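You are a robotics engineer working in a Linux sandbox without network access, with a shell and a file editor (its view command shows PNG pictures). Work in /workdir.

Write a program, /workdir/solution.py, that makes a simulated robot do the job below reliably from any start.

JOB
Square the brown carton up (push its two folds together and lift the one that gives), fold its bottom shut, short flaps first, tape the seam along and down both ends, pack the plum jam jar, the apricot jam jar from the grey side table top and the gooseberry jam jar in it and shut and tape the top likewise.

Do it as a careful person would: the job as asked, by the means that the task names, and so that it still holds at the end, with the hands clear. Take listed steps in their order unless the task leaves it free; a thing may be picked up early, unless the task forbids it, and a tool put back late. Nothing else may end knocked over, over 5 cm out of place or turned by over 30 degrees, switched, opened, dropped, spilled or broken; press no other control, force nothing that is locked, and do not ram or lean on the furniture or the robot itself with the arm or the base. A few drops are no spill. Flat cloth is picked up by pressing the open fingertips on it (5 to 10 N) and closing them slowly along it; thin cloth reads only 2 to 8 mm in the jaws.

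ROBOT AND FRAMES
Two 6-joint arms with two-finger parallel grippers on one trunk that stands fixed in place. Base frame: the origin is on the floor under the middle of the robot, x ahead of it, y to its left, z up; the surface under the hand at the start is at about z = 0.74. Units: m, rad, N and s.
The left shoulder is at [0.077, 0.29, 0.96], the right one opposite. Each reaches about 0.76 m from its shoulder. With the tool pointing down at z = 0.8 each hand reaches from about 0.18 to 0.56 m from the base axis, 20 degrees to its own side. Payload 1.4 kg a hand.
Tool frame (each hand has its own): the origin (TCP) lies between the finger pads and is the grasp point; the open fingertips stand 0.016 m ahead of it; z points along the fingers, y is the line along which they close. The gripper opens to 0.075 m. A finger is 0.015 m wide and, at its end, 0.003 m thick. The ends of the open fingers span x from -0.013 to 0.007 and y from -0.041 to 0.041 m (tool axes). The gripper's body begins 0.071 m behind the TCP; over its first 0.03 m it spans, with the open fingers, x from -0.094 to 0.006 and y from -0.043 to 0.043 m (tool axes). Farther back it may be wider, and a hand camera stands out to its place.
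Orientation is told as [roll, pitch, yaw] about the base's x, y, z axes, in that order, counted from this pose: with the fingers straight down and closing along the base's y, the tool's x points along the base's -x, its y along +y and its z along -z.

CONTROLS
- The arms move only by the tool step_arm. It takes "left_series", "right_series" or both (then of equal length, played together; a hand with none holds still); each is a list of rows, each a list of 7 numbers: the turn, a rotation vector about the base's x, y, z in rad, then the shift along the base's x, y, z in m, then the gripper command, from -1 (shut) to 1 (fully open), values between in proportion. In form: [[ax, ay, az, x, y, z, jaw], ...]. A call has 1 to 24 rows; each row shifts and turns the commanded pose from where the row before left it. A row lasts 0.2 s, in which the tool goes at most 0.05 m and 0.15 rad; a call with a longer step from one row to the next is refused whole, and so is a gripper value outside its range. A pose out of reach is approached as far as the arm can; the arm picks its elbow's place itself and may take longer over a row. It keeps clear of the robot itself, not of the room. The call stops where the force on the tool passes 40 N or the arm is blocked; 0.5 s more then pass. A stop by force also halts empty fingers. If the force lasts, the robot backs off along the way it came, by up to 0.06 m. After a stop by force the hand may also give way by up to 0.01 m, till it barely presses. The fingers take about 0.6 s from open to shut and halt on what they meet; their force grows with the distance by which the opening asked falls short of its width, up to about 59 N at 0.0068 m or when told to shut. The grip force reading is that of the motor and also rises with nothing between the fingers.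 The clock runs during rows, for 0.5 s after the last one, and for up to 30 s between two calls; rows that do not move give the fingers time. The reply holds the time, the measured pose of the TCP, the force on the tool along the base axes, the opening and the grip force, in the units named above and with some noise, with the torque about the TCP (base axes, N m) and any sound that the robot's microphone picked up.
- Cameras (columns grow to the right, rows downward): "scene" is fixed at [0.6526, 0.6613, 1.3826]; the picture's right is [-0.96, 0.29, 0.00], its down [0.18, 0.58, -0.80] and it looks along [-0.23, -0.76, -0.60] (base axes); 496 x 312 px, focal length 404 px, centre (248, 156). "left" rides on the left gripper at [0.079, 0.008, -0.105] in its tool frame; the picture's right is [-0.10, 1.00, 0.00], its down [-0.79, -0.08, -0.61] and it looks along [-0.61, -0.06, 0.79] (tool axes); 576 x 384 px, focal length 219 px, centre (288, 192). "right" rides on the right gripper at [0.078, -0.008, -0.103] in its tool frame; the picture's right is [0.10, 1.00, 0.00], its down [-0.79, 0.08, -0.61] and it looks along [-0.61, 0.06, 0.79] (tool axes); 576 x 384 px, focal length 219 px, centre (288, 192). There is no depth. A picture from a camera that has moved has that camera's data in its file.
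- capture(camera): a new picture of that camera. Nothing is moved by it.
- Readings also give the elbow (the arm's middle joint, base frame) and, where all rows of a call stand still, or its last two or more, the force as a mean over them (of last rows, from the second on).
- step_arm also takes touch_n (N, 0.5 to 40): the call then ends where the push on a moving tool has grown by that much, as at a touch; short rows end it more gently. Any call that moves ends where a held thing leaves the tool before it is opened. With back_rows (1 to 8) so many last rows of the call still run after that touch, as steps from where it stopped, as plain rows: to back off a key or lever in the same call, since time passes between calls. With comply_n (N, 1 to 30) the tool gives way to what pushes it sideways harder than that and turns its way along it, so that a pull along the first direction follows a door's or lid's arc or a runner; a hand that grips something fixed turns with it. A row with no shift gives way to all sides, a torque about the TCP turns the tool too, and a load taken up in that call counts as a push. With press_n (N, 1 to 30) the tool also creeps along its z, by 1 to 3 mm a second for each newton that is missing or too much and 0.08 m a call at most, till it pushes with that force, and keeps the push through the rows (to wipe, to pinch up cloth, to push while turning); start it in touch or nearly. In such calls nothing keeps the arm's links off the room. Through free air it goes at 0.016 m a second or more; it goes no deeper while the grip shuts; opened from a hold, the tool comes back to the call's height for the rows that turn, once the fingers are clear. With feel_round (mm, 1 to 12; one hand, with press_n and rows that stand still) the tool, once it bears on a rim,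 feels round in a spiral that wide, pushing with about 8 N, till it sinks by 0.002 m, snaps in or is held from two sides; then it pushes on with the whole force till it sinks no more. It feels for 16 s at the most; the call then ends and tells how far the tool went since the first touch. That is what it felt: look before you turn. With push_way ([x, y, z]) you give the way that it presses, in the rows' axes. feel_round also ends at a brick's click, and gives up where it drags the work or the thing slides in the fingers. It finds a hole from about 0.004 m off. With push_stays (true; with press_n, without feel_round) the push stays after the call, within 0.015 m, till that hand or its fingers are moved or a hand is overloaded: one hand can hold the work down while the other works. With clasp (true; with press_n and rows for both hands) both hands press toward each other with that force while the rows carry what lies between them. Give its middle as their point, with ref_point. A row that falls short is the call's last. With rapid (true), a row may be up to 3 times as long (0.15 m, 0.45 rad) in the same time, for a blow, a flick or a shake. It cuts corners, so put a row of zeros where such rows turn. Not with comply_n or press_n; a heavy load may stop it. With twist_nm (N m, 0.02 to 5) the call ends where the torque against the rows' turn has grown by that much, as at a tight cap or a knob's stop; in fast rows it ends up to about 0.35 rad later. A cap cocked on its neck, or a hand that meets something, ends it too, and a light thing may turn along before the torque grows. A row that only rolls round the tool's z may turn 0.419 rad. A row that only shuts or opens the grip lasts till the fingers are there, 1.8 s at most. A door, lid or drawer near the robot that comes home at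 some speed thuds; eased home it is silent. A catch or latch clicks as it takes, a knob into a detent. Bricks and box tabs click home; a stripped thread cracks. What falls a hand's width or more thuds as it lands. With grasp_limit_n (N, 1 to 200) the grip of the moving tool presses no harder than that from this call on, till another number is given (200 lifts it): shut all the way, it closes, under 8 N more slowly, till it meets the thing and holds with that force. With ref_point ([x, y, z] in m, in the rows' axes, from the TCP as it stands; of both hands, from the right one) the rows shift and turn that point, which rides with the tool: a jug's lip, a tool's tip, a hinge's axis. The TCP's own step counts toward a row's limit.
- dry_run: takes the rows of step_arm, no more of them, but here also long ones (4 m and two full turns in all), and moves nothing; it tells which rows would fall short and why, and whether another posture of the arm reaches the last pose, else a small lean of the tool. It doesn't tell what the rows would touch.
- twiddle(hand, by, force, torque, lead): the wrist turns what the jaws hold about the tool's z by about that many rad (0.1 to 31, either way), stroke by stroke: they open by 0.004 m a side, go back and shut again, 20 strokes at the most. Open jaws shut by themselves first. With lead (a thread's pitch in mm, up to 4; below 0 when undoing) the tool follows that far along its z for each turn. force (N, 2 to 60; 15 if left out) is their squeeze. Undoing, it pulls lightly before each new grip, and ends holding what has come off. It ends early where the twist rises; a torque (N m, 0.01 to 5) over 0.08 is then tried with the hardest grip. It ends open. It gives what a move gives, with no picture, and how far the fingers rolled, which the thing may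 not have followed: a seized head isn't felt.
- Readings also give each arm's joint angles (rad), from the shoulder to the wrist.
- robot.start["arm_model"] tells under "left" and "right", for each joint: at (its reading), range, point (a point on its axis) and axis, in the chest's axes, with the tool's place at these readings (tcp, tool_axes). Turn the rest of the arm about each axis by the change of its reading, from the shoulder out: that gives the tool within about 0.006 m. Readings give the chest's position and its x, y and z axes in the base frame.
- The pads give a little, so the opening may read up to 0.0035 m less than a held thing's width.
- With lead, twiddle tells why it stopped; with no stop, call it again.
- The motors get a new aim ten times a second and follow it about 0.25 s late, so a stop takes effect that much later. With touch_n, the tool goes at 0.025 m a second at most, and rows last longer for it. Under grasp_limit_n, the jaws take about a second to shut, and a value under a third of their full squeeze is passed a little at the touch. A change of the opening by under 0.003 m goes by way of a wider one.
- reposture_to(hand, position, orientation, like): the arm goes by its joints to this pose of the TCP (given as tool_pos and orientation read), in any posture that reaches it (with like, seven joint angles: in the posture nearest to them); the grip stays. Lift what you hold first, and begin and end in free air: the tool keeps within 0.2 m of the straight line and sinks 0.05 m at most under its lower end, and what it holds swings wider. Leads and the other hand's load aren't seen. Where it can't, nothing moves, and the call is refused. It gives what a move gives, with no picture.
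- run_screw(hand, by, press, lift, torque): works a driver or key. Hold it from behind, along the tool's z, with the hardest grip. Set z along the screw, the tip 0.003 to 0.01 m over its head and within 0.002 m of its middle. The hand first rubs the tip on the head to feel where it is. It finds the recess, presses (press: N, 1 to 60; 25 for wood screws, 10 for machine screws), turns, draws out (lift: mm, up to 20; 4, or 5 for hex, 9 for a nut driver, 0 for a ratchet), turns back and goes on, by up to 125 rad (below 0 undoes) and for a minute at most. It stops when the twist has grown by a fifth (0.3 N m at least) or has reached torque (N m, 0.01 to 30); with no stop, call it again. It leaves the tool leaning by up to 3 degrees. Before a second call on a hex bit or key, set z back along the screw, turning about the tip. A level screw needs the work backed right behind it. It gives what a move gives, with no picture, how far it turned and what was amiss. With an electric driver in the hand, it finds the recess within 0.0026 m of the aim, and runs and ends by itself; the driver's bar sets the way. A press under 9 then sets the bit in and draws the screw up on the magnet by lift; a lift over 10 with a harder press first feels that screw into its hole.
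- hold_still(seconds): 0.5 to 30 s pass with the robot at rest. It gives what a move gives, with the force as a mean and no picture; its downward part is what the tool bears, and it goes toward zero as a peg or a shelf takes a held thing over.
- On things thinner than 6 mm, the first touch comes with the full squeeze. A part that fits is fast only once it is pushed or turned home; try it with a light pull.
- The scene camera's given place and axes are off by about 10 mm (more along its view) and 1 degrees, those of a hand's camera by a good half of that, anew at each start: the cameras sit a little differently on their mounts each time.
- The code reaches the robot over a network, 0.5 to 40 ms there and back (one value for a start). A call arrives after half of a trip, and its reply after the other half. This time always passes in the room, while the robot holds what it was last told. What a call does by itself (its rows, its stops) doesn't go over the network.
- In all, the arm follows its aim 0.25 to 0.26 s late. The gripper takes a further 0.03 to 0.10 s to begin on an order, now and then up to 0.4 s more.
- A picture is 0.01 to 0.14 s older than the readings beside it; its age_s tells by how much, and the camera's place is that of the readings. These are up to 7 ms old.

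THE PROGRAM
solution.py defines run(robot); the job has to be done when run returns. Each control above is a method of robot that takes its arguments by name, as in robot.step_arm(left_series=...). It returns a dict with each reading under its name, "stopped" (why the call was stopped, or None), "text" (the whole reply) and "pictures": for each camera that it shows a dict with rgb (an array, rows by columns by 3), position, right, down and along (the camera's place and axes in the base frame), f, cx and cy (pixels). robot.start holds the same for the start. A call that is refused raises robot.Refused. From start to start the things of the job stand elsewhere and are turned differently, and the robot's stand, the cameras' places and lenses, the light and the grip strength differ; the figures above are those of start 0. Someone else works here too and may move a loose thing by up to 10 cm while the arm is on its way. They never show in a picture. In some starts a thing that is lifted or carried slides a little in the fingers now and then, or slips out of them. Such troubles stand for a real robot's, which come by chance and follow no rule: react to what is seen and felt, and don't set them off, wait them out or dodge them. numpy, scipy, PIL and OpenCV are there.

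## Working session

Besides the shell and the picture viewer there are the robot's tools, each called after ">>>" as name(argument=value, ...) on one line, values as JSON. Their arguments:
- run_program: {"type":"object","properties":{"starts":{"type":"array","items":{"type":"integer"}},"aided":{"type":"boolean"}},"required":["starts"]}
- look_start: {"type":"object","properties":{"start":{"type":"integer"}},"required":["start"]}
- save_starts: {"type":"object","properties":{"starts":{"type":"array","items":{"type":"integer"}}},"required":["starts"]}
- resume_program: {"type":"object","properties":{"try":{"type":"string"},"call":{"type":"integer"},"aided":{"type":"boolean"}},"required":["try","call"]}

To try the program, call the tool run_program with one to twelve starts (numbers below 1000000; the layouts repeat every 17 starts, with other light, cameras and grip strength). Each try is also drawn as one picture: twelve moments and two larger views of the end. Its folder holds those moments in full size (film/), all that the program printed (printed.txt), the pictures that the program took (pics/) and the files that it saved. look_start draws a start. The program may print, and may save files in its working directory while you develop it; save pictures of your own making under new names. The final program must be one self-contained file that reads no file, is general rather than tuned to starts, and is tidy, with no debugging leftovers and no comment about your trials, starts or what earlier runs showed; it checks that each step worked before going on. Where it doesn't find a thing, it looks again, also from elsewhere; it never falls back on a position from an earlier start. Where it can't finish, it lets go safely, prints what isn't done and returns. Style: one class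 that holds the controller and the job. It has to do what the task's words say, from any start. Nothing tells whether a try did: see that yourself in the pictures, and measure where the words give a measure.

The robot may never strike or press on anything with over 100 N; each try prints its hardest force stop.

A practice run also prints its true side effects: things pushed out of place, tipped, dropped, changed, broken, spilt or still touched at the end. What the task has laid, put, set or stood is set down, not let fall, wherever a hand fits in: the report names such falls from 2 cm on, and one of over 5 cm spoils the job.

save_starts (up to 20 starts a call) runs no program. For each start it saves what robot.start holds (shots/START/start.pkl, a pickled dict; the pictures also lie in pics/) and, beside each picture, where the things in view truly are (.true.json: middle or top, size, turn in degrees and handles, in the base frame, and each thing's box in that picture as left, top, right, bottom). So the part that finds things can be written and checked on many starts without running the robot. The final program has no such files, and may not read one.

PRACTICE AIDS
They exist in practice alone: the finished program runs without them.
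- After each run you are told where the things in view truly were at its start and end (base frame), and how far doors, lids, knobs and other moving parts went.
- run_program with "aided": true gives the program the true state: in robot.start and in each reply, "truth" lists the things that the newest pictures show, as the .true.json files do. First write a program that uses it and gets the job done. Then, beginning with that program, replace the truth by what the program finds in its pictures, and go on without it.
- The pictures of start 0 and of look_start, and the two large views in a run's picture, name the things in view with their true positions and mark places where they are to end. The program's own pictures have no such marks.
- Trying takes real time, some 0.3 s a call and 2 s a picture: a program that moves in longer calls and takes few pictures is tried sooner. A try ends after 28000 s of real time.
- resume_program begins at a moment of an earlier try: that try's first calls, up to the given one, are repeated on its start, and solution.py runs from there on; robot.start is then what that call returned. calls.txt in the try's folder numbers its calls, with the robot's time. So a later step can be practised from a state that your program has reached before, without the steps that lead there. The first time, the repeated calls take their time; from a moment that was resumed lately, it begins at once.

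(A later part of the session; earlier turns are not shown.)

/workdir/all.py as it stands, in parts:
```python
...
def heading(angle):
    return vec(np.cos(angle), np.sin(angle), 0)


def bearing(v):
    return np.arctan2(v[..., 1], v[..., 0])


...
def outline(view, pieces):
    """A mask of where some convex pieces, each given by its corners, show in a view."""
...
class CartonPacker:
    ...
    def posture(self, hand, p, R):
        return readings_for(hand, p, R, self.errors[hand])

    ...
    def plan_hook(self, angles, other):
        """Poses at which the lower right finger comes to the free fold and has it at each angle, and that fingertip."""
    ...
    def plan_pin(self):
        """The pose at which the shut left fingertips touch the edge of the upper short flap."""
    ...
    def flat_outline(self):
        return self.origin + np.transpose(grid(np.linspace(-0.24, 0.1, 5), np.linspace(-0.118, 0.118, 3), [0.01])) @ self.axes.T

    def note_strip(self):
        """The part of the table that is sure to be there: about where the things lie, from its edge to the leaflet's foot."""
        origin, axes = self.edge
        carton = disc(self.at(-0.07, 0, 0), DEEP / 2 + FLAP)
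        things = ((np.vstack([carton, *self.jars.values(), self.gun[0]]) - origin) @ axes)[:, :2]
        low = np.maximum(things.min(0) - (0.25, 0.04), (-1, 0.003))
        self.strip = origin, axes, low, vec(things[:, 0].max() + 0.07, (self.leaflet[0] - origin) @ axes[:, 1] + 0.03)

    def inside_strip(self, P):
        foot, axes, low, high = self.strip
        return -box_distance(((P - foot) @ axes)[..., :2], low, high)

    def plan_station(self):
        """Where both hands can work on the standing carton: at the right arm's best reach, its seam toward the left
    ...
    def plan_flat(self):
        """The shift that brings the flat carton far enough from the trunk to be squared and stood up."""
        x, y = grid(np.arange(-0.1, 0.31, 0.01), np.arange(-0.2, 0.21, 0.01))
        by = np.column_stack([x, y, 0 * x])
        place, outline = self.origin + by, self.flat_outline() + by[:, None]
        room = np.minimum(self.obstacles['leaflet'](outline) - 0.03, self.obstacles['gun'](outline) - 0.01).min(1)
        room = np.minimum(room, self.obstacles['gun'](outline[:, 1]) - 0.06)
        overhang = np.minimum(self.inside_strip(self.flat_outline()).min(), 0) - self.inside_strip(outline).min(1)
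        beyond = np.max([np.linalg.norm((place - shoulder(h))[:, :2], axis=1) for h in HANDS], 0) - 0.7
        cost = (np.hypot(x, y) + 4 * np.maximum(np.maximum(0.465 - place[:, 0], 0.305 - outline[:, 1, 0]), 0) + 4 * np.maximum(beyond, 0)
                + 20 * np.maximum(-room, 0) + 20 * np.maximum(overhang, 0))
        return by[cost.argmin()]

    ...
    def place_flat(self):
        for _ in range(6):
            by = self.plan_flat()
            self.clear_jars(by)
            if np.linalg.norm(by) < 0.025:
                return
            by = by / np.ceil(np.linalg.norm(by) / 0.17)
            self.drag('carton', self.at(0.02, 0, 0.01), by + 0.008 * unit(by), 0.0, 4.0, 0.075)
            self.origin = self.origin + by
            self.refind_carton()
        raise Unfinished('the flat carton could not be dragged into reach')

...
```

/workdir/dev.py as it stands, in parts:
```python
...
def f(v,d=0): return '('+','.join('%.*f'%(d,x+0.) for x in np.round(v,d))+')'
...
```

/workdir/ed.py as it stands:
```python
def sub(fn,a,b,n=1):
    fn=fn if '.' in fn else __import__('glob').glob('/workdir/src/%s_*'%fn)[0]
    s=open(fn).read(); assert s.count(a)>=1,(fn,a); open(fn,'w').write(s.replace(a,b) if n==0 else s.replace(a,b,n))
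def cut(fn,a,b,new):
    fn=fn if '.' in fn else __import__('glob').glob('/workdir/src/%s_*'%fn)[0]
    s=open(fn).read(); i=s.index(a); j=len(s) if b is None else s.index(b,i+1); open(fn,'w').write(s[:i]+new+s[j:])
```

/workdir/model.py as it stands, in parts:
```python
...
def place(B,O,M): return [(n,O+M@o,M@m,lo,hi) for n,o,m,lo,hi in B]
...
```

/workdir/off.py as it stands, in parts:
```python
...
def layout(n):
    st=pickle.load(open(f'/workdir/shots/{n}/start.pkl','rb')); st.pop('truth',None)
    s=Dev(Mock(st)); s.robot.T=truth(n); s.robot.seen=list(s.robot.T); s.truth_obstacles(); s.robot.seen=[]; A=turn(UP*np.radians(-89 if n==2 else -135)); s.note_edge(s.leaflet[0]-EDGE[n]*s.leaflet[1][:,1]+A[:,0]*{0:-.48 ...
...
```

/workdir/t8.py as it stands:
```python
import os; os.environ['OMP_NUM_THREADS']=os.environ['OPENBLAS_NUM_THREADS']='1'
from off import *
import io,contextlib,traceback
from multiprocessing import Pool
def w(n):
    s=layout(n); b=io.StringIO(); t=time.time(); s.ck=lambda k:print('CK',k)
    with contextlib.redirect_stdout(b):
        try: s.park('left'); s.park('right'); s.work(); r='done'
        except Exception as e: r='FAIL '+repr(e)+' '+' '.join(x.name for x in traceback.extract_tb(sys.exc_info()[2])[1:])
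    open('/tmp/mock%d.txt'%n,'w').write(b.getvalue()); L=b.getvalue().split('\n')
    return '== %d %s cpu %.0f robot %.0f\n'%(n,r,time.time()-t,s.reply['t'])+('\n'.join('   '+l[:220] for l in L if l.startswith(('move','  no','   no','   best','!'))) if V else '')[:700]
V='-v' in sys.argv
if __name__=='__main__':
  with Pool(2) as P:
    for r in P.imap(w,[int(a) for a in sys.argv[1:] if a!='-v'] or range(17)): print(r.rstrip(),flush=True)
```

```bash
cd /workdir; cat > t30.py <<'E'
import os; os.environ['OMP_NUM_THREADS']=os.environ['OPENBLAS_NUM_THREADS']='1'
from off import *
import io,contextlib
s=layout(11); s.obstacles={}
shares = vec(0, 0, 0.025, 0.05, 0.08, 0.11, 0.15, 0.22, 0.33, 0.44, 0.55, 0.66, 0.78, 0.89, 1); angles = FLAT + (np.radians(135) - FLAT) * shares
best=s.best; sc=[]
def b(*a,**k):
    r=best(*a,**k); sc.append(r[0]); return r
s.best=b
for yaw in (20,35,50,65):
  u=heading(np.radians(yaw)); s.axes=np.column_stack([u,np.cross(u,UP),UP]); sys.stdout.write('yaw %d\n'%yaw)
  for y in (0,-0.1,-0.2,-0.3):
    L=''
    for x in np.arange(0.2,0.37,0.02):
        s.origin=vec(x,y-0.1,0.74)+0.24*u
        with contextlib.redirect_stdout(io.StringIO()):
            try: pin=s.plan_pin(); s.plan_hook(angles,s.posture('left',*pin)); c='%.1f'%sc[-1]
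            except Unfinished as e: c='P' if 'lower' in str(e) else 'H'
        L+='%5s '%c
    sys.stdout.write('fold y %.2f '%(y-0.1)+L+'\n')
for n in range(17):
    s=layout(n); sys.stdout.write('%d:%d '%(n,np.degrees(bearing(s.axes[:,0]))))
E
python3 t30.py
```

```text
yaw 20
fold y -0.10     H     H     H   0.6   1.2   1.5   1.6   1.5   1.5 
fold y -0.20     H     H     H   0.9   1.4   1.6   1.6   1.6   1.6 
fold y -0.30     H     H     H   1.0   1.4   1.6   1.6   1.6   1.6 
fold y -0.40     H     H     H   1.0   1.4   1.6   1.6   1.6   1.6 
yaw 35
fold y -0.10     H     H     H   0.6   1.1   1.5   1.6   1.6   1.5 
fold y -0.20     H     H  -2.4   0.7   1.1   1.5   1.6   1.6   1.6 
fold y -0.30     H     H  -2.3   0.8   1.1   1.5   1.6   1.6   1.6 
fold y -0.40  -1.1  -0.9  -0.2   0.8   1.2   1.5   1.6   1.6   1.6 
yaw 50
fold y -0.10     P     P     P   0.2   1.0   1.3   1.6   1.6   1.6 
fold y -0.20     P     P     P   0.5   1.0   1.3   1.6   1.6   1.6 
fold y -0.30     P     P     P   0.6   1.0   1.3   1.6   1.6   1.6 
fold y -0.40     P     P     P   0.6   1.0   1.3   1.6   1.6   1.6 
yaw 65
fold y -0.10     P     P     P     P     P     P   1.5   1.6   1.5 
fold y -0.20     P     P     P     P     P     P   1.5   1.6   1.6 
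fold y -0.30     P     P     P     P     P     P   1.5   1.6   1.6 
fold y -0.40     P     P     P     P     P     P   1.5   1.6   1.6 
0:45 1:47 2:77 3:45 4:48 5:47 6:47 7:45 8:45 9:45 10:45 11:22 12:32 13:26 14:45 15:39 16:39 
```

```bash
cd /workdir; python3 - <<'E'
from ed import *
cut('h',"        cost = (np.hypot(x, y) + 4 * np.maximum(np.maximum","        return by[cost.argmin()]","""        cramped = np.maximum(0.465 - place[:, 0], 0.305 - outline[:, 1, 0])
        cost = (np.hypot(x, y) + np.interp(cramped, (0, 0.02, 0.5), (0, 0.03, 2.5)) + 4 * np.maximum(beyond, 0)
                + 20 * np.maximum(-room, 0) + 20 * np.maximum(overhang, 0))
""")
sub('h',"if np.linalg.norm(by) < 0.025:","if np.linalg.norm(by) < 0.021:")
E
time python3 t8.py -v 11 13 12 1; grep -h "^drag carton" /tmp/mock1[123].txt /tmp/mock1.txt
```

```text
== 11 FAIL Unfinished('the carton is out of reach') work persist square_up place_flat drag cpu 8 robot 199
   move apricot left (0.9, 0.04, 0) (0.694,0.144,0.740) (0.610,0.206,0.740) L (-0.34,-0.28,0.00)
   move plum right (0.7, 0.04, 0) (0.580,0.004,0.740) (0.398,-0.359,0.740) L (0.23,-0.06,0.00)
   move apricot left (1.05, 0.045, 0.002) (0.610,0.206,0.740) (0.770,0.224,0.740) L (-0.45,-0.17,0.00)
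   move gooseberry left (0.9, 0.04, 0) (0.541,0.090,0.740) (0.628,0.224,0.740) L (-0.36,-0.27,0.00)
   !69 the carton is out of reach @drag<place_flat<square_up
   !75 the carton is out of reach @drag<place_flat<square_up
   !81 the carton is out of reach @drag<place_flat<square_up
   !87 the carton is out of reach @drag<place_flat<square_up
   !93 the carton is out of reach @drag<place_flat<square_up
== 13 done cpu 40 robot 952
   move apricot right (0.9, 0.04, 0) (0.651,-0.068,0.740) (0.678,-0.044,0.740) L (-0.43,-0.22,0.00)
   move plum right (0.9, 0.04, 0) (0.520,-0.158,0.740) (0.607,0.027,0.740) L (-0.43,-0.32,0.00)
   move plum right (0.9, 0.04, 0) (0.607,0.027,0.740) (0.395,-0.362,0.740) L (0.00,-0.19,0.00)
   move apricot right (0.9, 0.04, 0) (0.678,-0.044,0.740) (0.465,-0.398,0.740) L (-0.03,-0.12,0.00)
   move gooseberry right (1.15, 0.055, 0.005) (0.761,-0.177,0.740) (0.465,-0.398,0.740) L (-0.03,-0.12,0.00)
== 12 done cpu 42 robot 1023
   move apricot left (0.9, 0.04, 0) (0.606,-0.069,0.740) (0.674,0.053,0.740) L (-0.43,-0.12,0.00)
   move gooseberry left (0.7, 0.04, 0) (0.460,-0.079,0.740) (0.621,0.142,0.740) L (-0.46,-0.22,0.00)
   move plum right (0.9, 0.04, 0) (0.463,0.022,0.740) (0.515,0.142,0.740) L (-0.39,-0.30,0.00)
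   move plum left (0.9, 0.04, 0) (0.515,0.142,0.740) (0.356,-0.300,0.740) L (0.04,-0.10,0.00)
   move apricot left (0.9, 0.04, 0) (0.674,0.053,0.740) (0.356,-0.300,0.740) L (0.04,-0.10,0.00)
   move gooseberry left (0.7, 0.04, 0) (0.621,0.142,0.740) (0.339,-0.247,0.740) L (0.02,-0.15,0.00)
== 1 done cpu 32 robot 960
   move gooseberry right (0.9, 0.04, 0) (0.632,-0.249,0.740) (0.646,0.031,0.740) L (-0.36,-0.24,0.00)
   move plum right (0.9, 0.04, 0) (0.668,-0.147,0.740) (0.575,0.101,0.740) L (-0.36,-0.34,0.00)
   move apricot right (0.9, 0.04, 0) (0.592,-0.074,0.740) (0.699,-0.058,0.740) L (-0.33,-0.14,0.00)
   move plum left (0.9, 0.04, 0) (0.575,0.101,0.740) (0.345,-0.305,0.740) L (0.09,-0.22,0.00)
   move apricot right (0.9, 0.04, 0) (0.699,-0.058,0.740) (0.434,-0.358,0.740) L (0.07,-0.12,0.00)
   move gooseberry right (0.9, 0.04, 0) (0.646,0.031,0.740) (0.434,-0.358,0.740) L (0.07,-0.12,0.00)
drag carton left (0.091,0.091,0.000) 0.00 score 1.23
drag carton right (0.092,0.049,0.000) 0.00 score 1.60
drag carton right (0.097,0.054,0.000) 0.00 score 1.51
drag carton right (0.107,0.064,0.000) 0.00 score 1.60
drag carton right (0.038,0.000,0.000) 0.00 score 1.60
real	1m12.913s
user	1m55.956s
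sys	0m5.420s
```

```bash
cd /workdir; python3 - <<'E'
from ed import *
sub('h',"overhang = np.minimum(self.inside_strip(self.flat_outline()).min(), 0) - self.inside_strip(outline).min(1)","overhang = 0.02 - np.minimum(self.inside_strip(self.at(-0.02, -0.114, 0) + by), self.inside_strip(self.at(-0.27, 0, 0) + by))")
E
cat > t31.py <<'E'
from off import *
for n in range(17):
    s=layout(n); s.note_strip(); s.plan_station(); del s.obstacles['gun']; s.obstacles['gun']=lambda P:P[...,0]*0+1
    by=s.plan_flat(); sys.stdout.write('%d by %s pin inside %.3f\n'%(n,f(by,2),s.inside_strip(s.at(-0.02,-0.114,0)+by)))
E
python3 t31.py | grep -v station; time python3 t8.py -v 11 
```

```text
0 by (0.05,0.00,0.00) pin inside 0.070
1 by (0.03,0.00,0.00) pin inside 0.042
2 by (-0.02,-0.04,0.00) pin inside 0.026
3 by (0.05,0.04,0.00) pin inside 0.051
4 by (0.09,0.00,0.00) pin inside 0.064
5 by (0.15,0.08,0.00) pin inside 0.092
6 by (0.21,0.13,0.00) pin inside 0.048
7 by (0.12,0.03,0.00) pin inside 0.108
8 by (0.05,0.00,0.00) pin inside 0.090
9 by (0.01,0.00,0.00) pin inside 0.051
10 by (0.05,0.04,0.00) pin inside 0.051
11 by (0.08,0.10,0.00) pin inside 0.039
12 by (0.17,0.09,0.00) pin inside 0.075
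13 by (0.10,0.06,0.00) pin inside 0.088
14 by (0.05,0.00,0.00) pin inside 0.079
15 by (0.06,0.03,0.00) pin inside 0.078
16 by (0.07,0.04,0.00) pin inside 0.034
== 11 done cpu 32 robot 944
   move plum left (0.7, 0.04, 0) (0.580,0.004,0.740) (0.593,0.189,0.740) L (-0.31,-0.28,0.00)
   move gooseberry right (0.7, 0.04, 0) (0.541,0.090,0.740) (0.398,-0.359,0.740) L (0.23,-0.06,0.00)
   move plum left (0.9, 0.04, 0) (0.593,0.189,0.740) (0.345,-0.271,0.740) L (0.20,-0.16,0.00)
   move apricot left (0.9, 0.04, 0) (0.694,0.144,0.740) (0.345,-0.271,0.740) L (0.20,-0.16,0.00)
real	0m32.879s
user	0m30.794s
sys	0m1.967s
```

>>> run_program(starts=[0,1,2,3,4,5,6,10,11,12,13,16], aided=true)

```text
start 0: the program ran to its end; ended at 953 s after 518 calls; force stops 0; side effects: none; picture: runs/074_start0/film.png
truly, at the start (base frame, m): brown carton middle [0.425, -0.12, 0.742], turned -135.0 degrees; plum jam jar middle [0.693, 0.174, 0.771], turned -81.0 degrees; brown carton inside top [0.395, -0.09, 0.813], turned -135.0 degrees; apricot jam jar middle [0.568, 0.063, 0.771], turned 64.0 degrees; gooseberry jam jar middle [0.657, -0.061, 0.771], turned 150.0 degrees; brown carton back bottom flap middle [0.267, -0.159, 0.751], turned to 0.0 degrees (shut 90.0, open 0.0); brown carton back wall middle [0.326, -0.218, 0.751], turned to 178.0 degrees (shut 90.0, open 0.0); brown carton front bottom flap middle [0.366, -0.06, 0.742], turned to 0.0 degrees (shut 90.0, open 0.0); brown carton left bottom flap middle [0.39, -0.042, 0.748], turned to 0.0 degrees (shut 90.0, open 0.0); brown carton left wall middle [0.446, -0.099, 0.748], turned to 2.0 degrees (shut 90.0, open 0.0); brown carton back top flap middle [0.385, -0.278, 0.751], turned to 0.0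 degrees (shut 90.0, open 0.0); brown carton front top flap middle [0.484, -0.179, 0.742], turned to 0.0 degrees (shut 90.0, open 0.0); brown carton left top flap middle [0.503, -0.155, 0.748], turned to 0.0 degrees (shut 90.0, open 0.0); red tape gun middle [0.247, -0.416, 0.769], turned -40.0 degrees; carton leaflet middle [0.632, -0.392, 0.873], turned -135.0 degrees
truly, at the end (base frame, m): brown carton middle [0.364, -0.112, 0.859], turned -54.0 degrees; plum jam jar middle [0.693, 0.174, 0.771], turned -81.0 degrees; brown carton inside top [0.422, -0.07, 0.901], turned -54.0 degrees; apricot jam jar middle [0.565, 0.104, 0.771], turned 68.0 degrees; gooseberry jam jar middle [0.673, -0.001, 0.771], turned 154.0 degrees; brown carton front bottom flap middle [0.364, -0.112, 0.942], turned to 0.4 degrees (shut 90.0, open 0.0); brown carton back bottom flap middle [0.483, -0.033, 0.943], turned to -0.2 degrees (shut 90.0, open 0.0); brown carton left bottom flap middle [0.383, -0.02, 0.9], turned to 95.3 degrees (shut 90.0, open 0.0); brown carton left wall middle [0.364, 0.01, 0.859], turned to 87.2 degrees (shut 90.0, open 0.0); brown carton right bottom flap middle [0.464, -0.125, 0.901], turned to 93.4 degrees (shut 90.0, open 0.0); brown carton back wall middle [0.484, -0.033, 0.859], turned to 92.8 degrees (shut 90.0, open 0.0); brown carton right wall middle [0.483, -0.155, 0.859], turned to 87.2 degrees (shut 90.0, open 0.0); brown carton front top flap middle [0.36, -0.115, 0.775], turned to -7.3 degrees (shut 90.0, open 0.0); brown carton left top flap middle [0.364, 0.01, 0.779], turned to -0.1 degrees (shut 90.0, open 0.0); brown carton back top flap middle [0.483, -0.033, 0.775], turned to 1.2 degrees (shut 90.0, open 0.0); brown carton right top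 flap middle [0.483, -0.155, 0.779], turned to 0.1 degrees (shut 90.0, open 0.0)
truly, parts that move: brown carton back bottom flap turns from 90 (shut) to 0 (open) degrees: 0 at the start, -4.7 to 0.5 on the way, -0.2 at the end; brown carton back wall turns from 90 (shut) to 0 (open) degrees: 178 at the start, 45.8 to 178 on the way, 92.8 at the end; brown carton front bottom flap turns from 90 (shut) to 0 (open) degrees: 0 at the start, -3.4 to 2.3 on the way, 0.4 at the end; brown carton left bottom flap turns from 90 (shut) to 0 (open) degrees: 0 at the start, 0 to 156.9 on the way, 95.3 at the end; brown carton left wall turns from 90 (shut) to 0 (open) degrees: 2 at the start, 2 to 134.2 on the way, 87.2 at the end; brown carton back top flap turns from 90 (shut) to 0 (open) degrees: 0 at the start, -0.5 to 7.7 on the way, 1.2 at the end; brown carton front top flap turns from 90 (shut) to 0 (open) degrees: 0 at the start, -22.5 to 1.3 on the way, -7.3 at the end; brown carton left top flap turns from 90 (shut) to 0 (open) degrees: 0 at the start, -0.1 to 0 on the way, -0.1 at the end
FAIL Slipped('the carton is not where it was') work:2019 persist:1961 <lambda>:2019 shut_and_tape:1993 fold_long:1528 straddle:1413 confirm_carton:1125 confirm:1122 call 513
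calibrated:69 gun:89 placed:139 opened:192 squared:192 
!220 the fingers missed the flap @carry_carton<stand_at_station
 standing:232 
!260 a flap does not give @strokes<fold_short<shut_and_tape
 short:301 
!331 a move was cut short: stopped in row 1 (right hand): the arm was block @overfold<shut_and_tape
 short:373 overfolded:419 
!423 the carton is not where it was @confirm<confirm_carton<straddle<fold_long<shut_and_tape
 short:463 overfolded:509 cpu 72

start 1: the program crashed; ended at 655 s after 434 calls; force stops 0; side effects: none; picture: runs/074_start1/film.png
truly, at the start (base frame, m): brown carton middle [0.44, -0.166, 0.742], turned -133.0 degrees; plum jam jar middle [0.668, -0.147, 0.771], turned -155.0 degrees; brown carton inside top [0.409, -0.138, 0.813], turned -133.0 degrees; apricot jam jar middle [0.592, -0.074, 0.771], turned -177.0 degrees; gooseberry jam jar middle [0.632, -0.249, 0.771], turned 168.0 degrees; brown carton back wall middle [0.344, -0.269, 0.751], turned to 178.0 degrees (shut 90.0, open 0.0); brown carton back bottom flap middle [0.283, -0.212, 0.751], turned to 0.0 degrees (shut 90.0, open 0.0); brown carton right bottom flap middle [0.265, -0.236, 0.744], turned to -0.0 degrees (shut 90.0, open 0.0); brown carton back top flap middle [0.406, -0.326, 0.751], turned to 0.0 degrees (shut 90.0, open 0.0); brown carton front bottom flap middle [0.378, -0.109, 0.742], turned to 0.0 degrees (shut 90.0, open 0.0); brown carton left bottom flap middle [0.402, -0.09, 0.748], turned to 0.0 degrees (shut 90.0, open 0.0); brown carton left wall middle [0.46, -0.144, 0.748], turned to 2.0 degrees (shut 90.0, open 0.0); brown carton front top flap middle [0.501, -0.224, 0.742], turned to 0.0 degrees (shut 90.0, open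 0.0); red tape gun middle [0.233, -0.456, 0.769], turned -39.0 degrees; brown carton left top flap middle [0.519, -0.199, 0.748], turned to 0.0 degrees (shut 90.0, open 0.0); carton leaflet middle [0.632, -0.462, 0.873], turned -135.0 degrees
truly, at the end (base frame, m): brown carton middle [0.44, -0.166, 0.742], turned -133.0 degrees; plum jam jar middle [0.69, -0.057, 0.771], turned -148.0 degrees; brown carton inside top [0.409, -0.138, 0.813], turned -133.0 degrees; apricot jam jar middle [0.592, -0.074, 0.771], turned -177.0 degrees; gooseberry jam jar middle [0.626, 0.053, 0.771], turned -166.0 degrees; brown carton left wall middle [0.46, -0.144, 0.748], turned to 2.0 degrees (shut 90.0, open 0.0); brown carton left top flap middle [0.519, -0.199, 0.748], turned to 0.0 degrees (shut 90.0, open 0.0); brown carton front top flap middle [0.501, -0.224, 0.742], turned to 0.0 degrees (shut 90.0, open 0.0); brown carton left bottom flap middle [0.402, -0.09, 0.748], turned to 0.0 degrees (shut 90.0, open 0.0); brown carton front bottom flap middle [0.378, -0.109, 0.742], turned to 0.0 degrees (shut 90.0, open 0.0); brown carton back wall middle [0.344, -0.269, 0.751], turned to 178.0 degrees (shut 90.0, open 0.0); brown carton back top flap middle [0.406, -0.326, 0.751], turned to 0.0 degrees (shut 90.0, open 0.0); brown carton back bottom flap middle [0.283, -0.212, 0.751], turned to 0.0 degrees (shut 90.0, open 0.0); carton leaflet middle [0.632, -0.462, 0.873], turned -135.0 degrees
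truly, parts that move: brown carton back wall turns from 90 (shut) to 0 (open) degrees: 178 at the start, 178 to 178 on the way, 178 at the end; brown carton back bottom flap turns from 90 (shut) to 0 (open) degrees: 0 at the start, 0 to 0 on the way, 0 at the end; brown carton right bottom flap turns from 90 (shut) to 0 (open) degrees: -0 at the start, -0 to -0 on the way, -0 at the end; brown carton back top flap turns from 90 (shut) to 0 (open) degrees: 0 at the start, 0 to 0 on the way, 0 at the end; brown carton front bottom flap turns from 90 (shut) to 0 (open) degrees: 0 at the start, 0 to 0 on the way, 0 at the end; brown carton left bottom flap turns from 90 (shut) to 0 (open) degrees: 0 at the start, 0 to 0 on the way, 0 at the end; brown carton left wall turns from 90 (shut) to 0 (open) degrees: 2 at the start, 2 to 2 on the way, 2 at the end; brown carton front top flap turns from 90 (shut) to 0 (open) degrees: 0 at the start, 0 to 0 on the way, 0 at the end
FAIL Unfinished('a move was cut short: out of reach') work:2015 persist:1959 recover:1949 withdraw:659 stay:615 play:562 send:36 send:586 call 432
Traceback (most recent call last):
  File "solution.py", line 9, in run
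    s.work(-1); say('DONE')
    ~~~~~~^^^^
  File "/workdir/all.py", line 2015, in work
    self.persist(self.square_up, self.refind_carton, 6); self.ck('squared')
    ~~~~~~~~~~~~^^^^^^^^^^^^^^^^^^^^^^^^^^^^^^^^^^^^^^^
  File "/workdir/all.py", line 1959, in persist
    self.recover(hands)
    ~~~~~~~~~~~~^^^^^^^
  File "/workdir/all.py", line 1949, in recover
    self.withdraw(hand)
    ~~~~~~~~~~~~~^^^^^^
  File "/workdir/all.py", line 659, in withdraw
    self.stay(4, jaws={hand: jaw_for(min(self.width(hand) + 0.03, 0.075))} if pinching else None, pushes={hand: np.zeros(3)})
    ~~~~~~~~~^^^^^^^^^^^^^^^^^^^^^^^^^^^^^^^^^^^^^^^^^^^^^^^^^^^^^^^^^^^^^^^^^^^^^^^^^^^^^^^^^^^^^^^^^^^^^^^^^^^^^^^^^^^^^^^^
  File "/workdir/all.py", line 615, in stay
    self.play({h: [self.aim[h]] * rows for h in hands}, jaws, pushes)
    ~~~~~~~~~^^^^^^^^^^^^^^^^^^^^^^^^^^^^^^^^^^^^^^^^^^^^^^^^^^^^^^^^
  File "/workdir/all.py", line 562, in play
    self.send(goals)
    ~~~~~~~~~^^^^^^^
  File "/workdir/dev.py", line 36, in send
    try: super().send(goals)
         ~~~~~~~~~~~~^^^^^^^
  File "/workdir/all.py", line 586, in send
    raise Unfinished(f'a move was cut short: {why}')
dev.Unfinished: a move was cut short: out of reach

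During handling of the above exception, another exception occurred:

Traceback (most recent call last):
  File "solution.py", line 12, in run
    for c in ('scene','left','right'): s.look(c)
                                       ~~~~~~^^^
  File "/workdir/dev.py", line 106, in look
    v=super().look(name); st=[x.name for x in traceback.extract_stack()[-5:-1]]
  File "/workdir/all.py", line 818, in look
    self.play({name: [self.aim[name]]})
    ~~~~~~~~~^^^^^^^^^^^^^^^^^^^^^^^^^^
  File "/workdir/all.py", line 562, in play
    self.send(goals)
    ~~~~~~~~~^^^^^^^
  File "/workdir/dev.py", line 36, in send
    try: super().send(goals)
         ~~~~~~~~~~~~^^^^^^^
  File "/workdir/all.py", line 586, in send
    raise Unfinished(f'a move was cut short: {why}')
dev.Unfinished: a move was cut short: out of reach

start 2: the program ran to its end; ended at 847 s after 500 calls; force stops 0; side effects: jam carton back bottom is still touched; jam carton front bottom is still touched; jam tape gun is still touched; picture: runs/074_start2/film.png
truly, at the start (base frame, m): plum jam jar middle [0.383, 0.275, 0.771], turned 109.0 degrees; brown carton inside top [0.395, 0.121, 0.813], turned -103.0 degrees; apricot jam jar middle [0.593, 0.385, 0.771], turned 123.0 degrees; gooseberry jam jar middle [0.34, 0.402, 0.771], turned 23.0 degrees; brown carton back bottom flap middle [0.323, -0.006, 0.751], turned to 0.0 degrees (shut 90.0, open 0.0); brown carton right bottom flap middle [0.32, -0.036, 0.744], turned to -0.0 degrees (shut 90.0, open 0.0); brown carton back wall middle [0.404, -0.025, 0.751], turned to 178.0 degrees (shut 90.0, open 0.0); brown carton right wall middle [0.398, -0.055, 0.744], turned to 2.0 degrees (shut 90.0, open 0.0); brown carton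 front bottom flap middle [0.355, 0.13, 0.742], turned to 0.0 degrees (shut 90.0, open 0.0); brown carton left bottom flap middle [0.365, 0.158, 0.748], turned to 0.0 degrees (shut 90.0, open 0.0); brown carton back top flap middle [0.486, -0.044, 0.751], turned to 0.0 degrees (shut 90.0, open 0.0); brown carton right top flap middle [0.475, -0.073, 0.744], turned to -0.0 degrees (shut 90.0, open 0.0); brown carton left wall middle [0.443, 0.14, 0.748], turned to 2.0 degrees (shut 90.0, open 0.0); brown carton front top flap middle [0.518, 0.092, 0.742], turned to 0.0 degrees (shut 90.0, open 0.0); brown carton left top flap middle [0.521, 0.122, 0.748], turned to 0.0 degrees (shut 90.0, open 0.0); red tape gun middle [0.439, -0.239, 0.769], turned 8.0 degrees
truly, at the end (base frame, m): brown carton middle [0.479, -0.033, 0.859], turned 135.0 degrees; plum jam jar middle [0.382, 0.315, 0.771], turned 116.0 degrees; brown carton inside top [0.429, -0.084, 0.901], turned 135.0 degrees; apricot jam jar middle [0.593, 0.385, 0.771], turned 123.0 degrees; gooseberry jam jar middle [0.34, 0.402, 0.771], turned 23.0 degrees; brown carton right bottom flap middle [0.378, -0.035, 0.902], turned to 92.1 degrees (shut 90.0, open 0.0); red tape gun middle [0.561, -0.213, 0.99], turned 135.0 degrees; brown carton right wall middle [0.354, -0.009, 0.859], turned to 87.3 degrees (shut 90.0, open 0.0); brown carton front bottom flap middle [0.454, -0.058, 0.907], turned to 90.0 degrees (shut 90.0, open 0.0); brown carton back bottom flap middle [0.398, -0.104, 0.907], turned to 90.4 degrees (shut 90.0, open 0.0); brown carton back wall middle [0.373, -0.13, 0.859], turned to 92.7 degrees (shut 90.0, open 0.0); brown carton right top flap middle [0.355, -0.009, 0.779], turned to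 0.2 degrees (shut 90.0, open 0.0); brown carton front top flap middle [0.48, -0.032, 0.775], turned to -1.8 degrees (shut 90.0, open 0.0); brown carton back top flap middle [0.375, -0.128, 0.775], turned to 3.3 degrees (shut 90.0, open 0.0); brown carton left wall middle [0.498, -0.154, 0.859], turned to 87.3 degrees (shut 90.0, open 0.0); carton leaflet middle [0.681, 0.099, 0.873], turned -85.0 degrees
truly, parts that move: brown carton back bottom flap turns from 90 (shut) to 0 (open) degrees: 0 at the start, -19.1 to 90.4 on the way, 90.4 at the end; brown carton right bottom flap turns from 90 (shut) to 0 (open) degrees: -0 at the start, -1.1 to 151.1 on the way, 92.1 at the end; brown carton back wall turns from 90 (shut) to 0 (open) degrees: 178 at the start, 45.7 to 178 on the way, 92.7 at the end; brown carton right wall turns from 90 (shut) to 0 (open) degrees: 2 at the start, 2 to 134.3 on the way, 87.3 at the end; brown carton front bottom flap turns from 90 (shut) to 0 (open) degrees: 0 at the start, -1.3 to 90.2 on the way, 90 at the end; brown carton left bottom flap turns from 90 (shut) to 0 (open) degrees: 0 at the start, 0 to 153.8 on the way, 91 at the end; brown carton back top flap turns from 90 (shut) to 0 (open) degrees: 0 at the start, -0.5 to 4.5 on the way, 3.3 at the end; brown carton right top flap turns from 90 (shut) to 0 (open) degrees: -0 at the start, -0 to 0.2 on the way, 0.2 at the end
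FAIL KeyError('axes') work:2019 persist:1961 <lambda>:2019 shut_and_tape:1996 tape_seam:1659 draw:1652 rep:155 call 495
calibrated:93 gun:112 placed:154 opened:208 
!208 the carton sprang back @square_up
 placed:220 opened:271 squared:271 standing:293 
!319 a flap does not give @strokes<fold_short<shut_and_tape
 
!358 a flap does not give @strokes<fold_short<shut_and_tape
 short:397 overfolded:442 long:482 cpu 60

start 3: the program ran to its end; ended at 633 s after 360 calls; force stops 0; side effects: jam carton back bottom is still touched; jam carton front bottom is still touched; jam tape gun is still touched; picture: runs/074_start3/film.png
truly, at the start (base frame, m): brown carton middle [0.428, -0.301, 0.742], turned -135.0 degrees; plum jam jar middle [0.672, -0.165, 0.771], turned -136.0 degrees; brown carton inside top [0.398, -0.271, 0.813], turned -135.0 degrees; apricot jam jar middle [0.735, -0.262, 0.771], turned -2.0 degrees; gooseberry jam jar middle [0.721, -0.091, 0.771], turned 157.0 degrees; brown carton back bottom flap middle [0.27, -0.34, 0.751], turned to 0.0 degrees (shut 90.0, open 0.0); brown carton back wall middle [0.329, -0.399, 0.751], turned to 178.0 degrees (shut 90.0, open 0.0); brown carton right bottom flap middle [0.251, -0.364, 0.744], turned to -0.0 degrees (shut 90.0, open 0.0); brown carton front bottom flap middle [0.369, -0.241, 0.742], turned to 0.0 degrees (shut 90.0, open 0.0); brown carton back top flap middle [0.388, -0.459, 0.751], turned to 0.0 degrees (shut 90.0, open 0.0); brown carton left bottom flap middle [0.393, -0.223, 0.748], turned to 0.0 degrees (shut 90.0, open 0.0); brown carton left wall middle [0.449, -0.279, 0.748], turned to 2.0 degrees (shut 90.0, open 0.0); brown carton front top flap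 middle [0.487, -0.36, 0.742], turned to 0.0 degrees (shut 90.0, open 0.0); brown carton left top flap middle [0.506, -0.336, 0.748], turned to 0.0 degrees (shut 90.0, open 0.0); red tape gun middle [0.237, -0.617, 0.769], turned -39.0 degrees; carton leaflet middle [0.597, -0.568, 0.873], turned -135.0 degrees
truly, at the end (base frame, m): brown carton middle [0.511, -0.157, 0.859], turned 132.0 degrees; plum jam jar middle [0.733, -0.187, 0.771], turned -139.0 degrees; brown carton inside top [0.457, -0.205, 0.901], turned 132.0 degrees; apricot jam jar middle [0.652, -0.026, 0.771], turned 19.0 degrees; gooseberry jam jar middle [0.721, -0.091, 0.771], turned 157.0 degrees; brown carton right bottom flap middle [0.41, -0.154, 0.901], turned to 93.4 degrees (shut 90.0, open 0.0); red tape gun middle [0.582, -0.344, 0.988], turned 129.0 degrees; brown carton right wall middle [0.387, -0.127, 0.859], turned to 87.2 degrees (shut 90.0, open 0.0); brown carton front bottom flap middle [0.484, -0.181, 0.907], turned to 90.0 degrees (shut 90.0, open 0.0); brown carton back bottom flap middle [0.426, -0.224, 0.907], turned to 90.4 degrees (shut 90.0, open 0.0); brown carton back wall middle [0.4, -0.248, 0.859], turned to 92.8 degrees (shut 90.0, open 0.0); brown carton left bottom flap middle [0.501, -0.251, 0.901], turned to 93.6 degrees (shut 90.0, open 0.0); brown carton right top flap middle [0.387, -0.127, 0.779], turned to -0.0 degrees (shut 90.0, open 0.0); brown carton front top flap middle [0.511, -0.156, 0.775], turned to -1.3 degrees (shut 90.0, open 0.0); carton leaflet middle [0.597, -0.568, 0.873], turned -135.0 degrees
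truly, parts that move: brown carton back bottom flap turns from 90 (shut) to 0 (open) degrees: 0 at the start, -6.5 to 90.4 on the way, 90.4 at the end; brown carton back wall turns from 90 (shut) to 0 (open) degrees: 178 at the start, 45.4 to 178 on the way, 92.8 at the end; brown carton right bottom flap turns from 90 (shut) to 0 (open) degrees: -0 at the start, -0 to 153.8 on the way, 93.4 at the end; brown carton front bottom flap turns from 90 (shut) to 0 (open) degrees: 0 at the start, -0.1 to 90 on the way, 90 at the end; brown carton back top flap turns from 90 (shut) to 0 (open) degrees: 0 at the start, 0 to 2.9 on the way, 2.5 at the end; brown carton left bottom flap turns from 90 (shut) to 0 (open) degrees: 0 at the start, 0 to 154.8 on the way, 93.6 at the end; brown carton left wall turns from 90 (shut) to 0 (open) degrees: 2 at the start, 2 to 134.6 on the way, 87.2 at the end; brown carton front top flap turns from 90 (shut) to 0 (open) degrees: 0 at the start, -1.6 to 1.4 on the way, -1.3 at the end
FAIL KeyError('axes') work:2019 persist:1961 <lambda>:2019 shut_and_tape:1996 tape_seam:1659 draw:1652 rep:155 call 355
calibrated:69 gun:88 placed:144 opened:198 squared:198 standing:220 short:251 overfolded:300 long:341 cpu 47

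start 4: the program ran to its end; ended at 789 s after 454 calls; force stops 0; side effects: jam carton back bottom is still touched; jam carton front bottom is still touched; jam tape gun is still touched; picture: runs/074_start4/film.png
truly, at the start (base frame, m): brown carton middle [0.37, -0.051, 0.742], turned -132.0 degrees; plum jam jar middle [0.696, 0.104, 0.771], turned -53.0 degrees; brown carton inside top [0.339, -0.023, 0.813], turned -132.0 degrees; apricot jam jar middle [0.555, -0.027, 0.771], turned -89.0 degrees; gooseberry jam jar middle [0.508, 0.049, 0.771], turned -93.0 degrees; brown carton left bottom flap middle [0.331, 0.025, 0.748], turned to 0.0 degrees (shut 90.0, open 0.0); brown carton back wall middle [0.276, -0.155, 0.751], turned to 178.0 degrees (shut 90.0, open 0.0); brown carton back top flap middle [0.338, -0.211, 0.751], turned to 0.0 degrees (shut 90.0, open 0.0); brown carton front bottom flap middle [0.308, 0.005, 0.742], turned to 0.0 degrees (shut 90.0, open 0.0); brown carton back bottom flap middle [0.214, -0.098, 0.751], turned to 0.0 degrees (shut 90.0, open 0.0); brown carton left wall middle [0.39, -0.029, 0.748], turned to 2.0 degrees (shut 90.0, open 0.0); brown carton front top flap middle [0.432, -0.107, 0.742], turned to 0.0 degrees (shut 90.0, open 0.0); brown carton left top flap middle [0.449, -0.082, 0.748], turned to 0.0 degrees (shut 90.0, open 0.0); carton leaflet middle [0.54, -0.363, 0.873], turned -136.0 degrees; red tape gun middle [0.198, -0.443, 0.769], turned -40.0 degrees
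truly, at the end (base frame, m): brown carton middle [0.457, -0.006, 0.859], turned 137.0 degrees; plum jam jar middle [0.696, 0.104, 0.771], turned -53.0 degrees; brown carton inside top [0.408, -0.059, 0.901], turned 137.0 degrees; apricot jam jar middle [0.582, 0.155, 0.771], turned -89.0 degrees; gooseberry jam jar middle [0.662, 0.219, 0.771], turned -54.0 degrees; brown carton right bottom flap middle [0.356, -0.012, 0.902], turned to 92.5 degrees (shut 90.0, open 0.0); brown carton right wall middle [0.331, 0.014, 0.859], turned to 87.3 degrees (shut 90.0, open 0.0); red tape gun middle [0.567, -0.164, 0.982], turned 91.0 degrees; brown carton front bottom flap middle [0.432, -0.032, 0.907], turned to 90.2 degrees (shut 90.0, open 0.0); brown carton back bottom flap middle [0.378, -0.08, 0.907], turned to 90.4 degrees (shut 90.0, open 0.0); brown carton back wall middle [0.354, -0.106, 0.859], turned to 92.7 degrees (shut 90.0, open 0.0); brown carton right top flap middle [0.331, 0.014, 0.779], turned to -0.0 degrees (shut 90.0, open 0.0); brown carton front top flap middle [0.457, -0.006, 0.775], turned to -0.6 degrees (shut 90.0, open 0.0); carton leaflet middle [0.574, -0.34, 0.873], turned -132.0 degrees
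truly, parts that move: brown carton left bottom flap turns from 90 (shut) to 0 (open) degrees: 0 at the start, 0 to 152.6 on the way, 92.5 at the end; brown carton back wall turns from 90 (shut) to 0 (open) degrees: 178 at the start, 46.1 to 178 on the way, 92.7 at the end; brown carton back top flap turns from 90 (shut) to 0 (open) degrees: 0 at the start, -0.9 to 2.6 on the way, 2.4 at the end; brown carton front bottom flap turns from 90 (shut) to 0 (open) degrees: 0 at the start, -0.1 to 90.2 on the way, 90.2 at the end; brown carton back bottom flap turns from 90 (shut) to 0 (open) degrees: 0 at the start, -5.4 to 90.4 on the way, 90.4 at the end; brown carton left wall turns from 90 (shut) to 0 (open) degrees: 2 at the start, 2 to 133.9 on the way, 87.3 at the end; brown carton front top flap turns from 90 (shut) to 0 (open) degrees: 0 at the start, -0.9 to 4.1 on the way, -0.6 at the end; brown carton left top flap turns from 90 (shut) to 0 (open) degrees: 0 at the start, 0 to 0 on the way, 0 at the end
FAIL KeyError('axes') work:2019 persist:1961 <lambda>:2019 shut_and_tape:1996 tape_seam:1659 draw:1652 rep:155 call 449
calibrated:72 gun:92 placed:140 opened:193 squared:193 standing:213 
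!236 a flap does not give @strokes<fold_short<shut_and_tape
 
!274 a flap does not give @strokes<fold_short<shut_and_tape
 short:313 overfolded:394 long:434 cpu 56

start 5: the program ran to its end; ended at 890 s after 516 calls; force stops 0; side effects: none; picture: runs/074_start5/film.png
truly, at the start (base frame, m): brown carton middle [0.315, -0.321, 0.742], turned -133.0 degrees; plum jam jar middle [0.542, -0.253, 0.771], turned -81.0 degrees; brown carton inside top [0.284, -0.292, 0.813], turned -133.0 degrees; apricot jam jar middle [0.47, -0.18, 0.771], turned -118.0 degrees; gooseberry jam jar middle [0.606, -0.074, 0.771], turned -56.0 degrees; brown carton left wall middle [0.335, -0.299, 0.748], turned to 2.0 degrees (shut 90.0, open 0.0); brown carton left top flap middle [0.393, -0.354, 0.748], turned to 0.0 degrees (shut 90.0, open 0.0); brown carton front top flap middle [0.376, -0.379, 0.742], turned to 0.0 degrees (shut 90.0, open 0.0); brown carton back wall middle [0.219, -0.423, 0.751], turned to 178.0 degrees (shut 90.0, open 0.0); brown carton left bottom flap middle [0.277, -0.245, 0.748], turned to 0.0 degrees (shut 90.0, open 0.0); brown carton front bottom flap middle [0.254, -0.264, 0.742], turned to 0.0 degrees (shut 90.0, open 0.0); brown carton back top flap middle [0.28, -0.481, 0.751], turned to 0.0 degrees (shut 90.0, open 0.0); brown carton back bottom flap middle [0.158, -0.366, 0.751], turned to 0.0 degrees (shut 90.0, open 0.0); carton leaflet middle [0.508, -0.559, 0.873], turned -134.0 degrees; red tape gun middle [0.11, -0.567, 0.769], turned -39.0 degrees
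truly, at the end (base frame, m): brown carton middle [0.361, -0.182, 0.859], turned -55.0 degrees; plum jam jar middle [0.622, 0.006, 0.771], turned -76.0 degrees; brown carton inside top [0.419, -0.141, 0.901], turned -55.0 degrees; apricot jam jar middle [0.102, -0.538, 0.771], turned 149.0 degrees; gooseberry jam jar middle [0.711, -0.082, 0.771], turned -95.0 degrees; brown carton front bottom flap middle [0.36, -0.183, 0.943], turned to -1.3 degrees (shut 90.0, open 0.0); brown carton back bottom flap middle [0.482, -0.106, 0.943], turned to 0.3 degrees (shut 90.0, open 0.0); brown carton left bottom flap middle [0.382, -0.09, 0.901], turned to 94.2 degrees (shut 90.0, open 0.0); brown carton left wall middle [0.363, -0.06, 0.859], turned to 87.2 degrees (shut 90.0, open 0.0); brown carton right bottom flap middle [0.46, -0.197, 0.901], turned to 93.1 degrees (shut 90.0, open 0.0); brown carton back wall middle [0.482, -0.106, 0.859], turned to 92.8 degrees (shut 90.0, open 0.0); brown carton right wall middle [0.48, -0.227, 0.859], turned to 87.2 degrees (shut 90.0, open 0.0); brown carton left top flap middle [0.363, -0.06, 0.779], turned to 0.0 degrees (shut 90.0, open 0.0); brown carton front top flap middle [0.361, -0.182, 0.775], turned to 0.5 degrees (shut 90.0, open 0.0); brown carton back top flap middle [0.482, -0.106, 0.775], turned to 0.6 degrees (shut 90.0, open 0.0); brown carton right top flap middle [0.479, -0.228, 0.779], turned to -0.0 degrees (shut 90.0, open 0.0)
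truly, parts that move: brown carton left wall turns from 90 (shut) to 0 (open) degrees: 2 at the start, 2 to 133.4 on the way, 87.2 at the end; brown carton left top flap turns from 90 (shut) to 0 (open) degrees: 0 at the start, 0 to 0 on the way, 0 at the end; brown carton front top flap turns from 90 (shut) to 0 (open) degrees: 0 at the start, -1.3 to 1.4 on the way, 0.5 at the end; brown carton back wall turns from 90 (shut) to 0 (open) degrees: 178 at the start, 46.6 to 178 on the way, 92.8 at the end; brown carton left bottom flap turns from 90 (shut) to 0 (open) degrees: 0 at the start, 0 to 154.9 on the way, 94.2 at the end; brown carton front bottom flap turns from 90 (shut) to 0 (open) degrees: 0 at the start, -1.5 to 0.1 on the way, -1.3 at the end; brown carton back top flap turns from 90 (shut) to 0 (open) degrees: 0 at the start, 0 to 3.2 on the way, 0.6 at the end; brown carton back bottom flap turns from 90 (shut) to 0 (open) degrees: 0 at the start, -4.4 to 1.4 on the way, 0.3 at the end
FAIL Slipped('the carton is not where it was') work:2019 persist:1961 <lambda>:2019 shut_and_tape:1993 fold_long:1528 straddle:1413 confirm_carton:1125 confirm:1122 call 511
calibrated:70 gun:89 placed:193 opened:246 squared:246 standing:266 
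!292 a flap does not give @strokes<fold_short<shut_and_tape
 
!328 a flap does not give @strokes<fold_short<shut_and_tape
 short:368 overfolded:418 
!422 the carton is not where it was @confirm<confirm_carton<straddle<fold_long<shut_and_tape
 short:464 overfolded:506 cpu 69

start 6: the program ran to its end; ended at 867 s after 467 calls; force stops 0; side effects: jam carton back bottom is still touched; jam carton front bottom is still touched; jam tape gun is still touched; picture: runs/074_start6/film.png
truly, at the start (base frame, m): brown carton middle [0.257, -0.168, 0.742], turned -133.0 degrees; plum jam jar middle [0.366, -0.002, 0.771], turned -140.0 degrees; brown carton inside top [0.226, -0.139, 0.813], turned -133.0 degrees; apricot jam jar middle [0.605, -0.09, 0.771], turned -138.0 degrees; gooseberry jam jar middle [0.486, -0.129, 0.771], turned 179.0 degrees; brown carton left bottom flap middle [0.219, -0.091, 0.748], turned to 0.0 degrees (shut 90.0, open 0.0); brown carton back top flap middle [0.223, -0.327, 0.751], turned to 0.0 degrees (shut 90.0, open 0.0); brown carton front top flap middle [0.319, -0.225, 0.742], turned to 0.0 degrees (shut 90.0, open 0.0); brown carton left top flap middle [0.336, -0.2, 0.748], turned to 0.0 degrees (shut 90.0, open 0.0); brown carton front bottom flap middle [0.196, -0.111, 0.742], turned to 0.0 degrees (shut 90.0, open 0.0); brown carton left wall middle [0.278, -0.146, 0.748], turned to 2.0 degrees (shut 90.0, open 0.0); brown carton back wall middle [0.162, -0.27, 0.751], turned to 178.0 degrees (shut 90.0, open 0.0); carton leaflet middle [0.445, -0.421, 0.873], turned -133.0 degrees; brown carton back bottom flap middle [0.101, -0.213, 0.751], turned to 0.0 degrees (shut 90.0, open 0.0); red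 tape gun middle [0.116, -0.524, 0.769], turned -40.0 degrees; light switch rocker middle [0.519, -0.589, 1.193], turned to 7.0 degrees (shut -7.0, open 7.0)
truly, at the end (base frame, m): brown carton middle [0.424, -0.01, 0.859], turned 135.0 degrees; plum jam jar middle [0.681, -0.038, 0.771], turned -161.0 degrees; brown carton inside top [0.374, -0.061, 0.901], turned 135.0 degrees; apricot jam jar middle [0.685, 0.058, 0.771], turned -124.0 degrees; gooseberry jam jar middle [0.61, 0.135, 0.771], turned -152.0 degrees; brown carton right bottom flap middle [0.323, -0.013, 0.902], turned to 91.8 degrees (shut 90.0, open 0.0); red tape gun middle [0.502, -0.195, 0.994], turned 134.0 degrees; brown carton right wall middle [0.299, 0.013, 0.859], turned to 87.3 degrees (shut 90.0, open 0.0); brown carton front bottom flap middle [0.399, -0.035, 0.907], turned to 90.1 degrees (shut 90.0, open 0.0); brown carton back bottom flap middle [0.344, -0.082, 0.907], turned to 90.4 degrees (shut 90.0, open 0.0); brown carton back wall middle [0.319, -0.108, 0.859], turned to 92.7 degrees (shut 90.0, open 0.0); brown carton right top flap middle [0.299, 0.013, 0.779], turned to -0.0 degrees (shut 90.0, open 0.0); brown carton front top flap middle [0.425, -0.009, 0.775], turned to -1.7 degrees (shut 90.0, open 0.0); carton leaflet middle [0.445, -0.421, 0.873], turned -133.0 degrees; light switch rocker middle [0.519, -0.589, 1.193], turned to 7.0 degrees (shut -7.0, open 7.0)
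truly, parts that move: brown carton left bottom flap turns from 90 (shut) to 0 (open) degrees: 0 at the start, 0 to 157.1 on the way, 93.7 at the end; brown carton back top flap turns from 90 (shut) to 0 (open) degrees: 0 at the start, 0 to 3 on the way, 3 at the end; brown carton front top flap turns from 90 (shut) to 0 (open) degrees: 0 at the start, -1.9 to 1.4 on the way, -1.7 at the end; brown carton left top flap turns from 90 (shut) to 0 (open) degrees: 0 at the start, 0 to 0 on the way, 0 at the end; brown carton front bottom flap turns from 90 (shut) to 0 (open) degrees: 0 at the start, -0.1 to 90.1 on the way, 90.1 at the end; brown carton left wall turns from 90 (shut) to 0 (open) degrees: 2 at the start, 2 to 134.6 on the way, 87.3 at the end; brown carton back wall turns from 90 (shut) to 0 (open) degrees: 178 at the start, 45.4 to 178 on the way, 92.7 at the end; brown carton back bottom flap turns from 90 (shut) to 0 (open) degrees: 0 at the start, -4.9 to 90.4 on the way, 90.4 at the end
FAIL KeyError('axes') work:2019 persist:1961 <lambda>:2019 shut_and_tape:1996 tape_seam:1659 draw:1652 rep:155 call 462
calibrated:72 gun:90 placed:179 opened:228 squared:228 standing:249 short:278 overfolded:323 
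!328 the carton is not where it was @confirm<confirm_carton<straddle<fold_long<shut_and_tape
 short:369 overfolded:411 long:450 cpu 56

start 10: the program ran to its end; ended at 555 s after 328 calls; force stops 0; side effects: none; picture: runs/074_start10/film.png
truly, at the start (base frame, m): brown carton middle [0.428, -0.301, 0.742], turned -135.0 degrees; plum jam jar middle [0.648, -0.273, 0.771], turned 22.0 degrees; brown carton inside top [0.398, -0.271, 0.813], turned -135.0 degrees; apricot jam jar middle [0.618, -0.1, 0.771], turned 148.0 degrees; gooseberry jam jar middle [0.745, -0.19, 0.771], turned -95.0 degrees; brown carton back bottom flap middle [0.27, -0.34, 0.751], turned to 0.0 degrees (shut 90.0, open 0.0); brown carton back wall middle [0.329, -0.399, 0.751], turned to 178.0 degrees (shut 90.0, open 0.0); brown carton right bottom flap middle [0.251, -0.364, 0.744], turned to -0.0 degrees (shut 90.0, open 0.0); brown carton front bottom flap middle [0.369, -0.241, 0.742], turned to 0.0 degrees (shut 90.0, open 0.0); brown carton back top flap middle [0.388, -0.459, 0.751], turned to 0.0 degrees (shut 90.0, open 0.0); brown carton left bottom flap middle [0.393, -0.223, 0.748], turned to 0.0 degrees (shut 90.0, open 0.0); brown carton left wall middle [0.449, -0.279, 0.748], turned to 2.0 degrees (shut 90.0, open 0.0); brown carton front top flap middle [0.487, -0.36, 0.742], turned to 0.0 degrees (shut 90.0, open 0.0); brown carton left top flap middle [0.506, -0.336, 0.748], turned to 0.0 degrees (shut 90.0, open 0.0); red tape gun middle [0.237, -0.617, 0.769], turned -39.0 degrees; carton leaflet middle [0.597, -0.568, 0.873], turned -135.0 degrees
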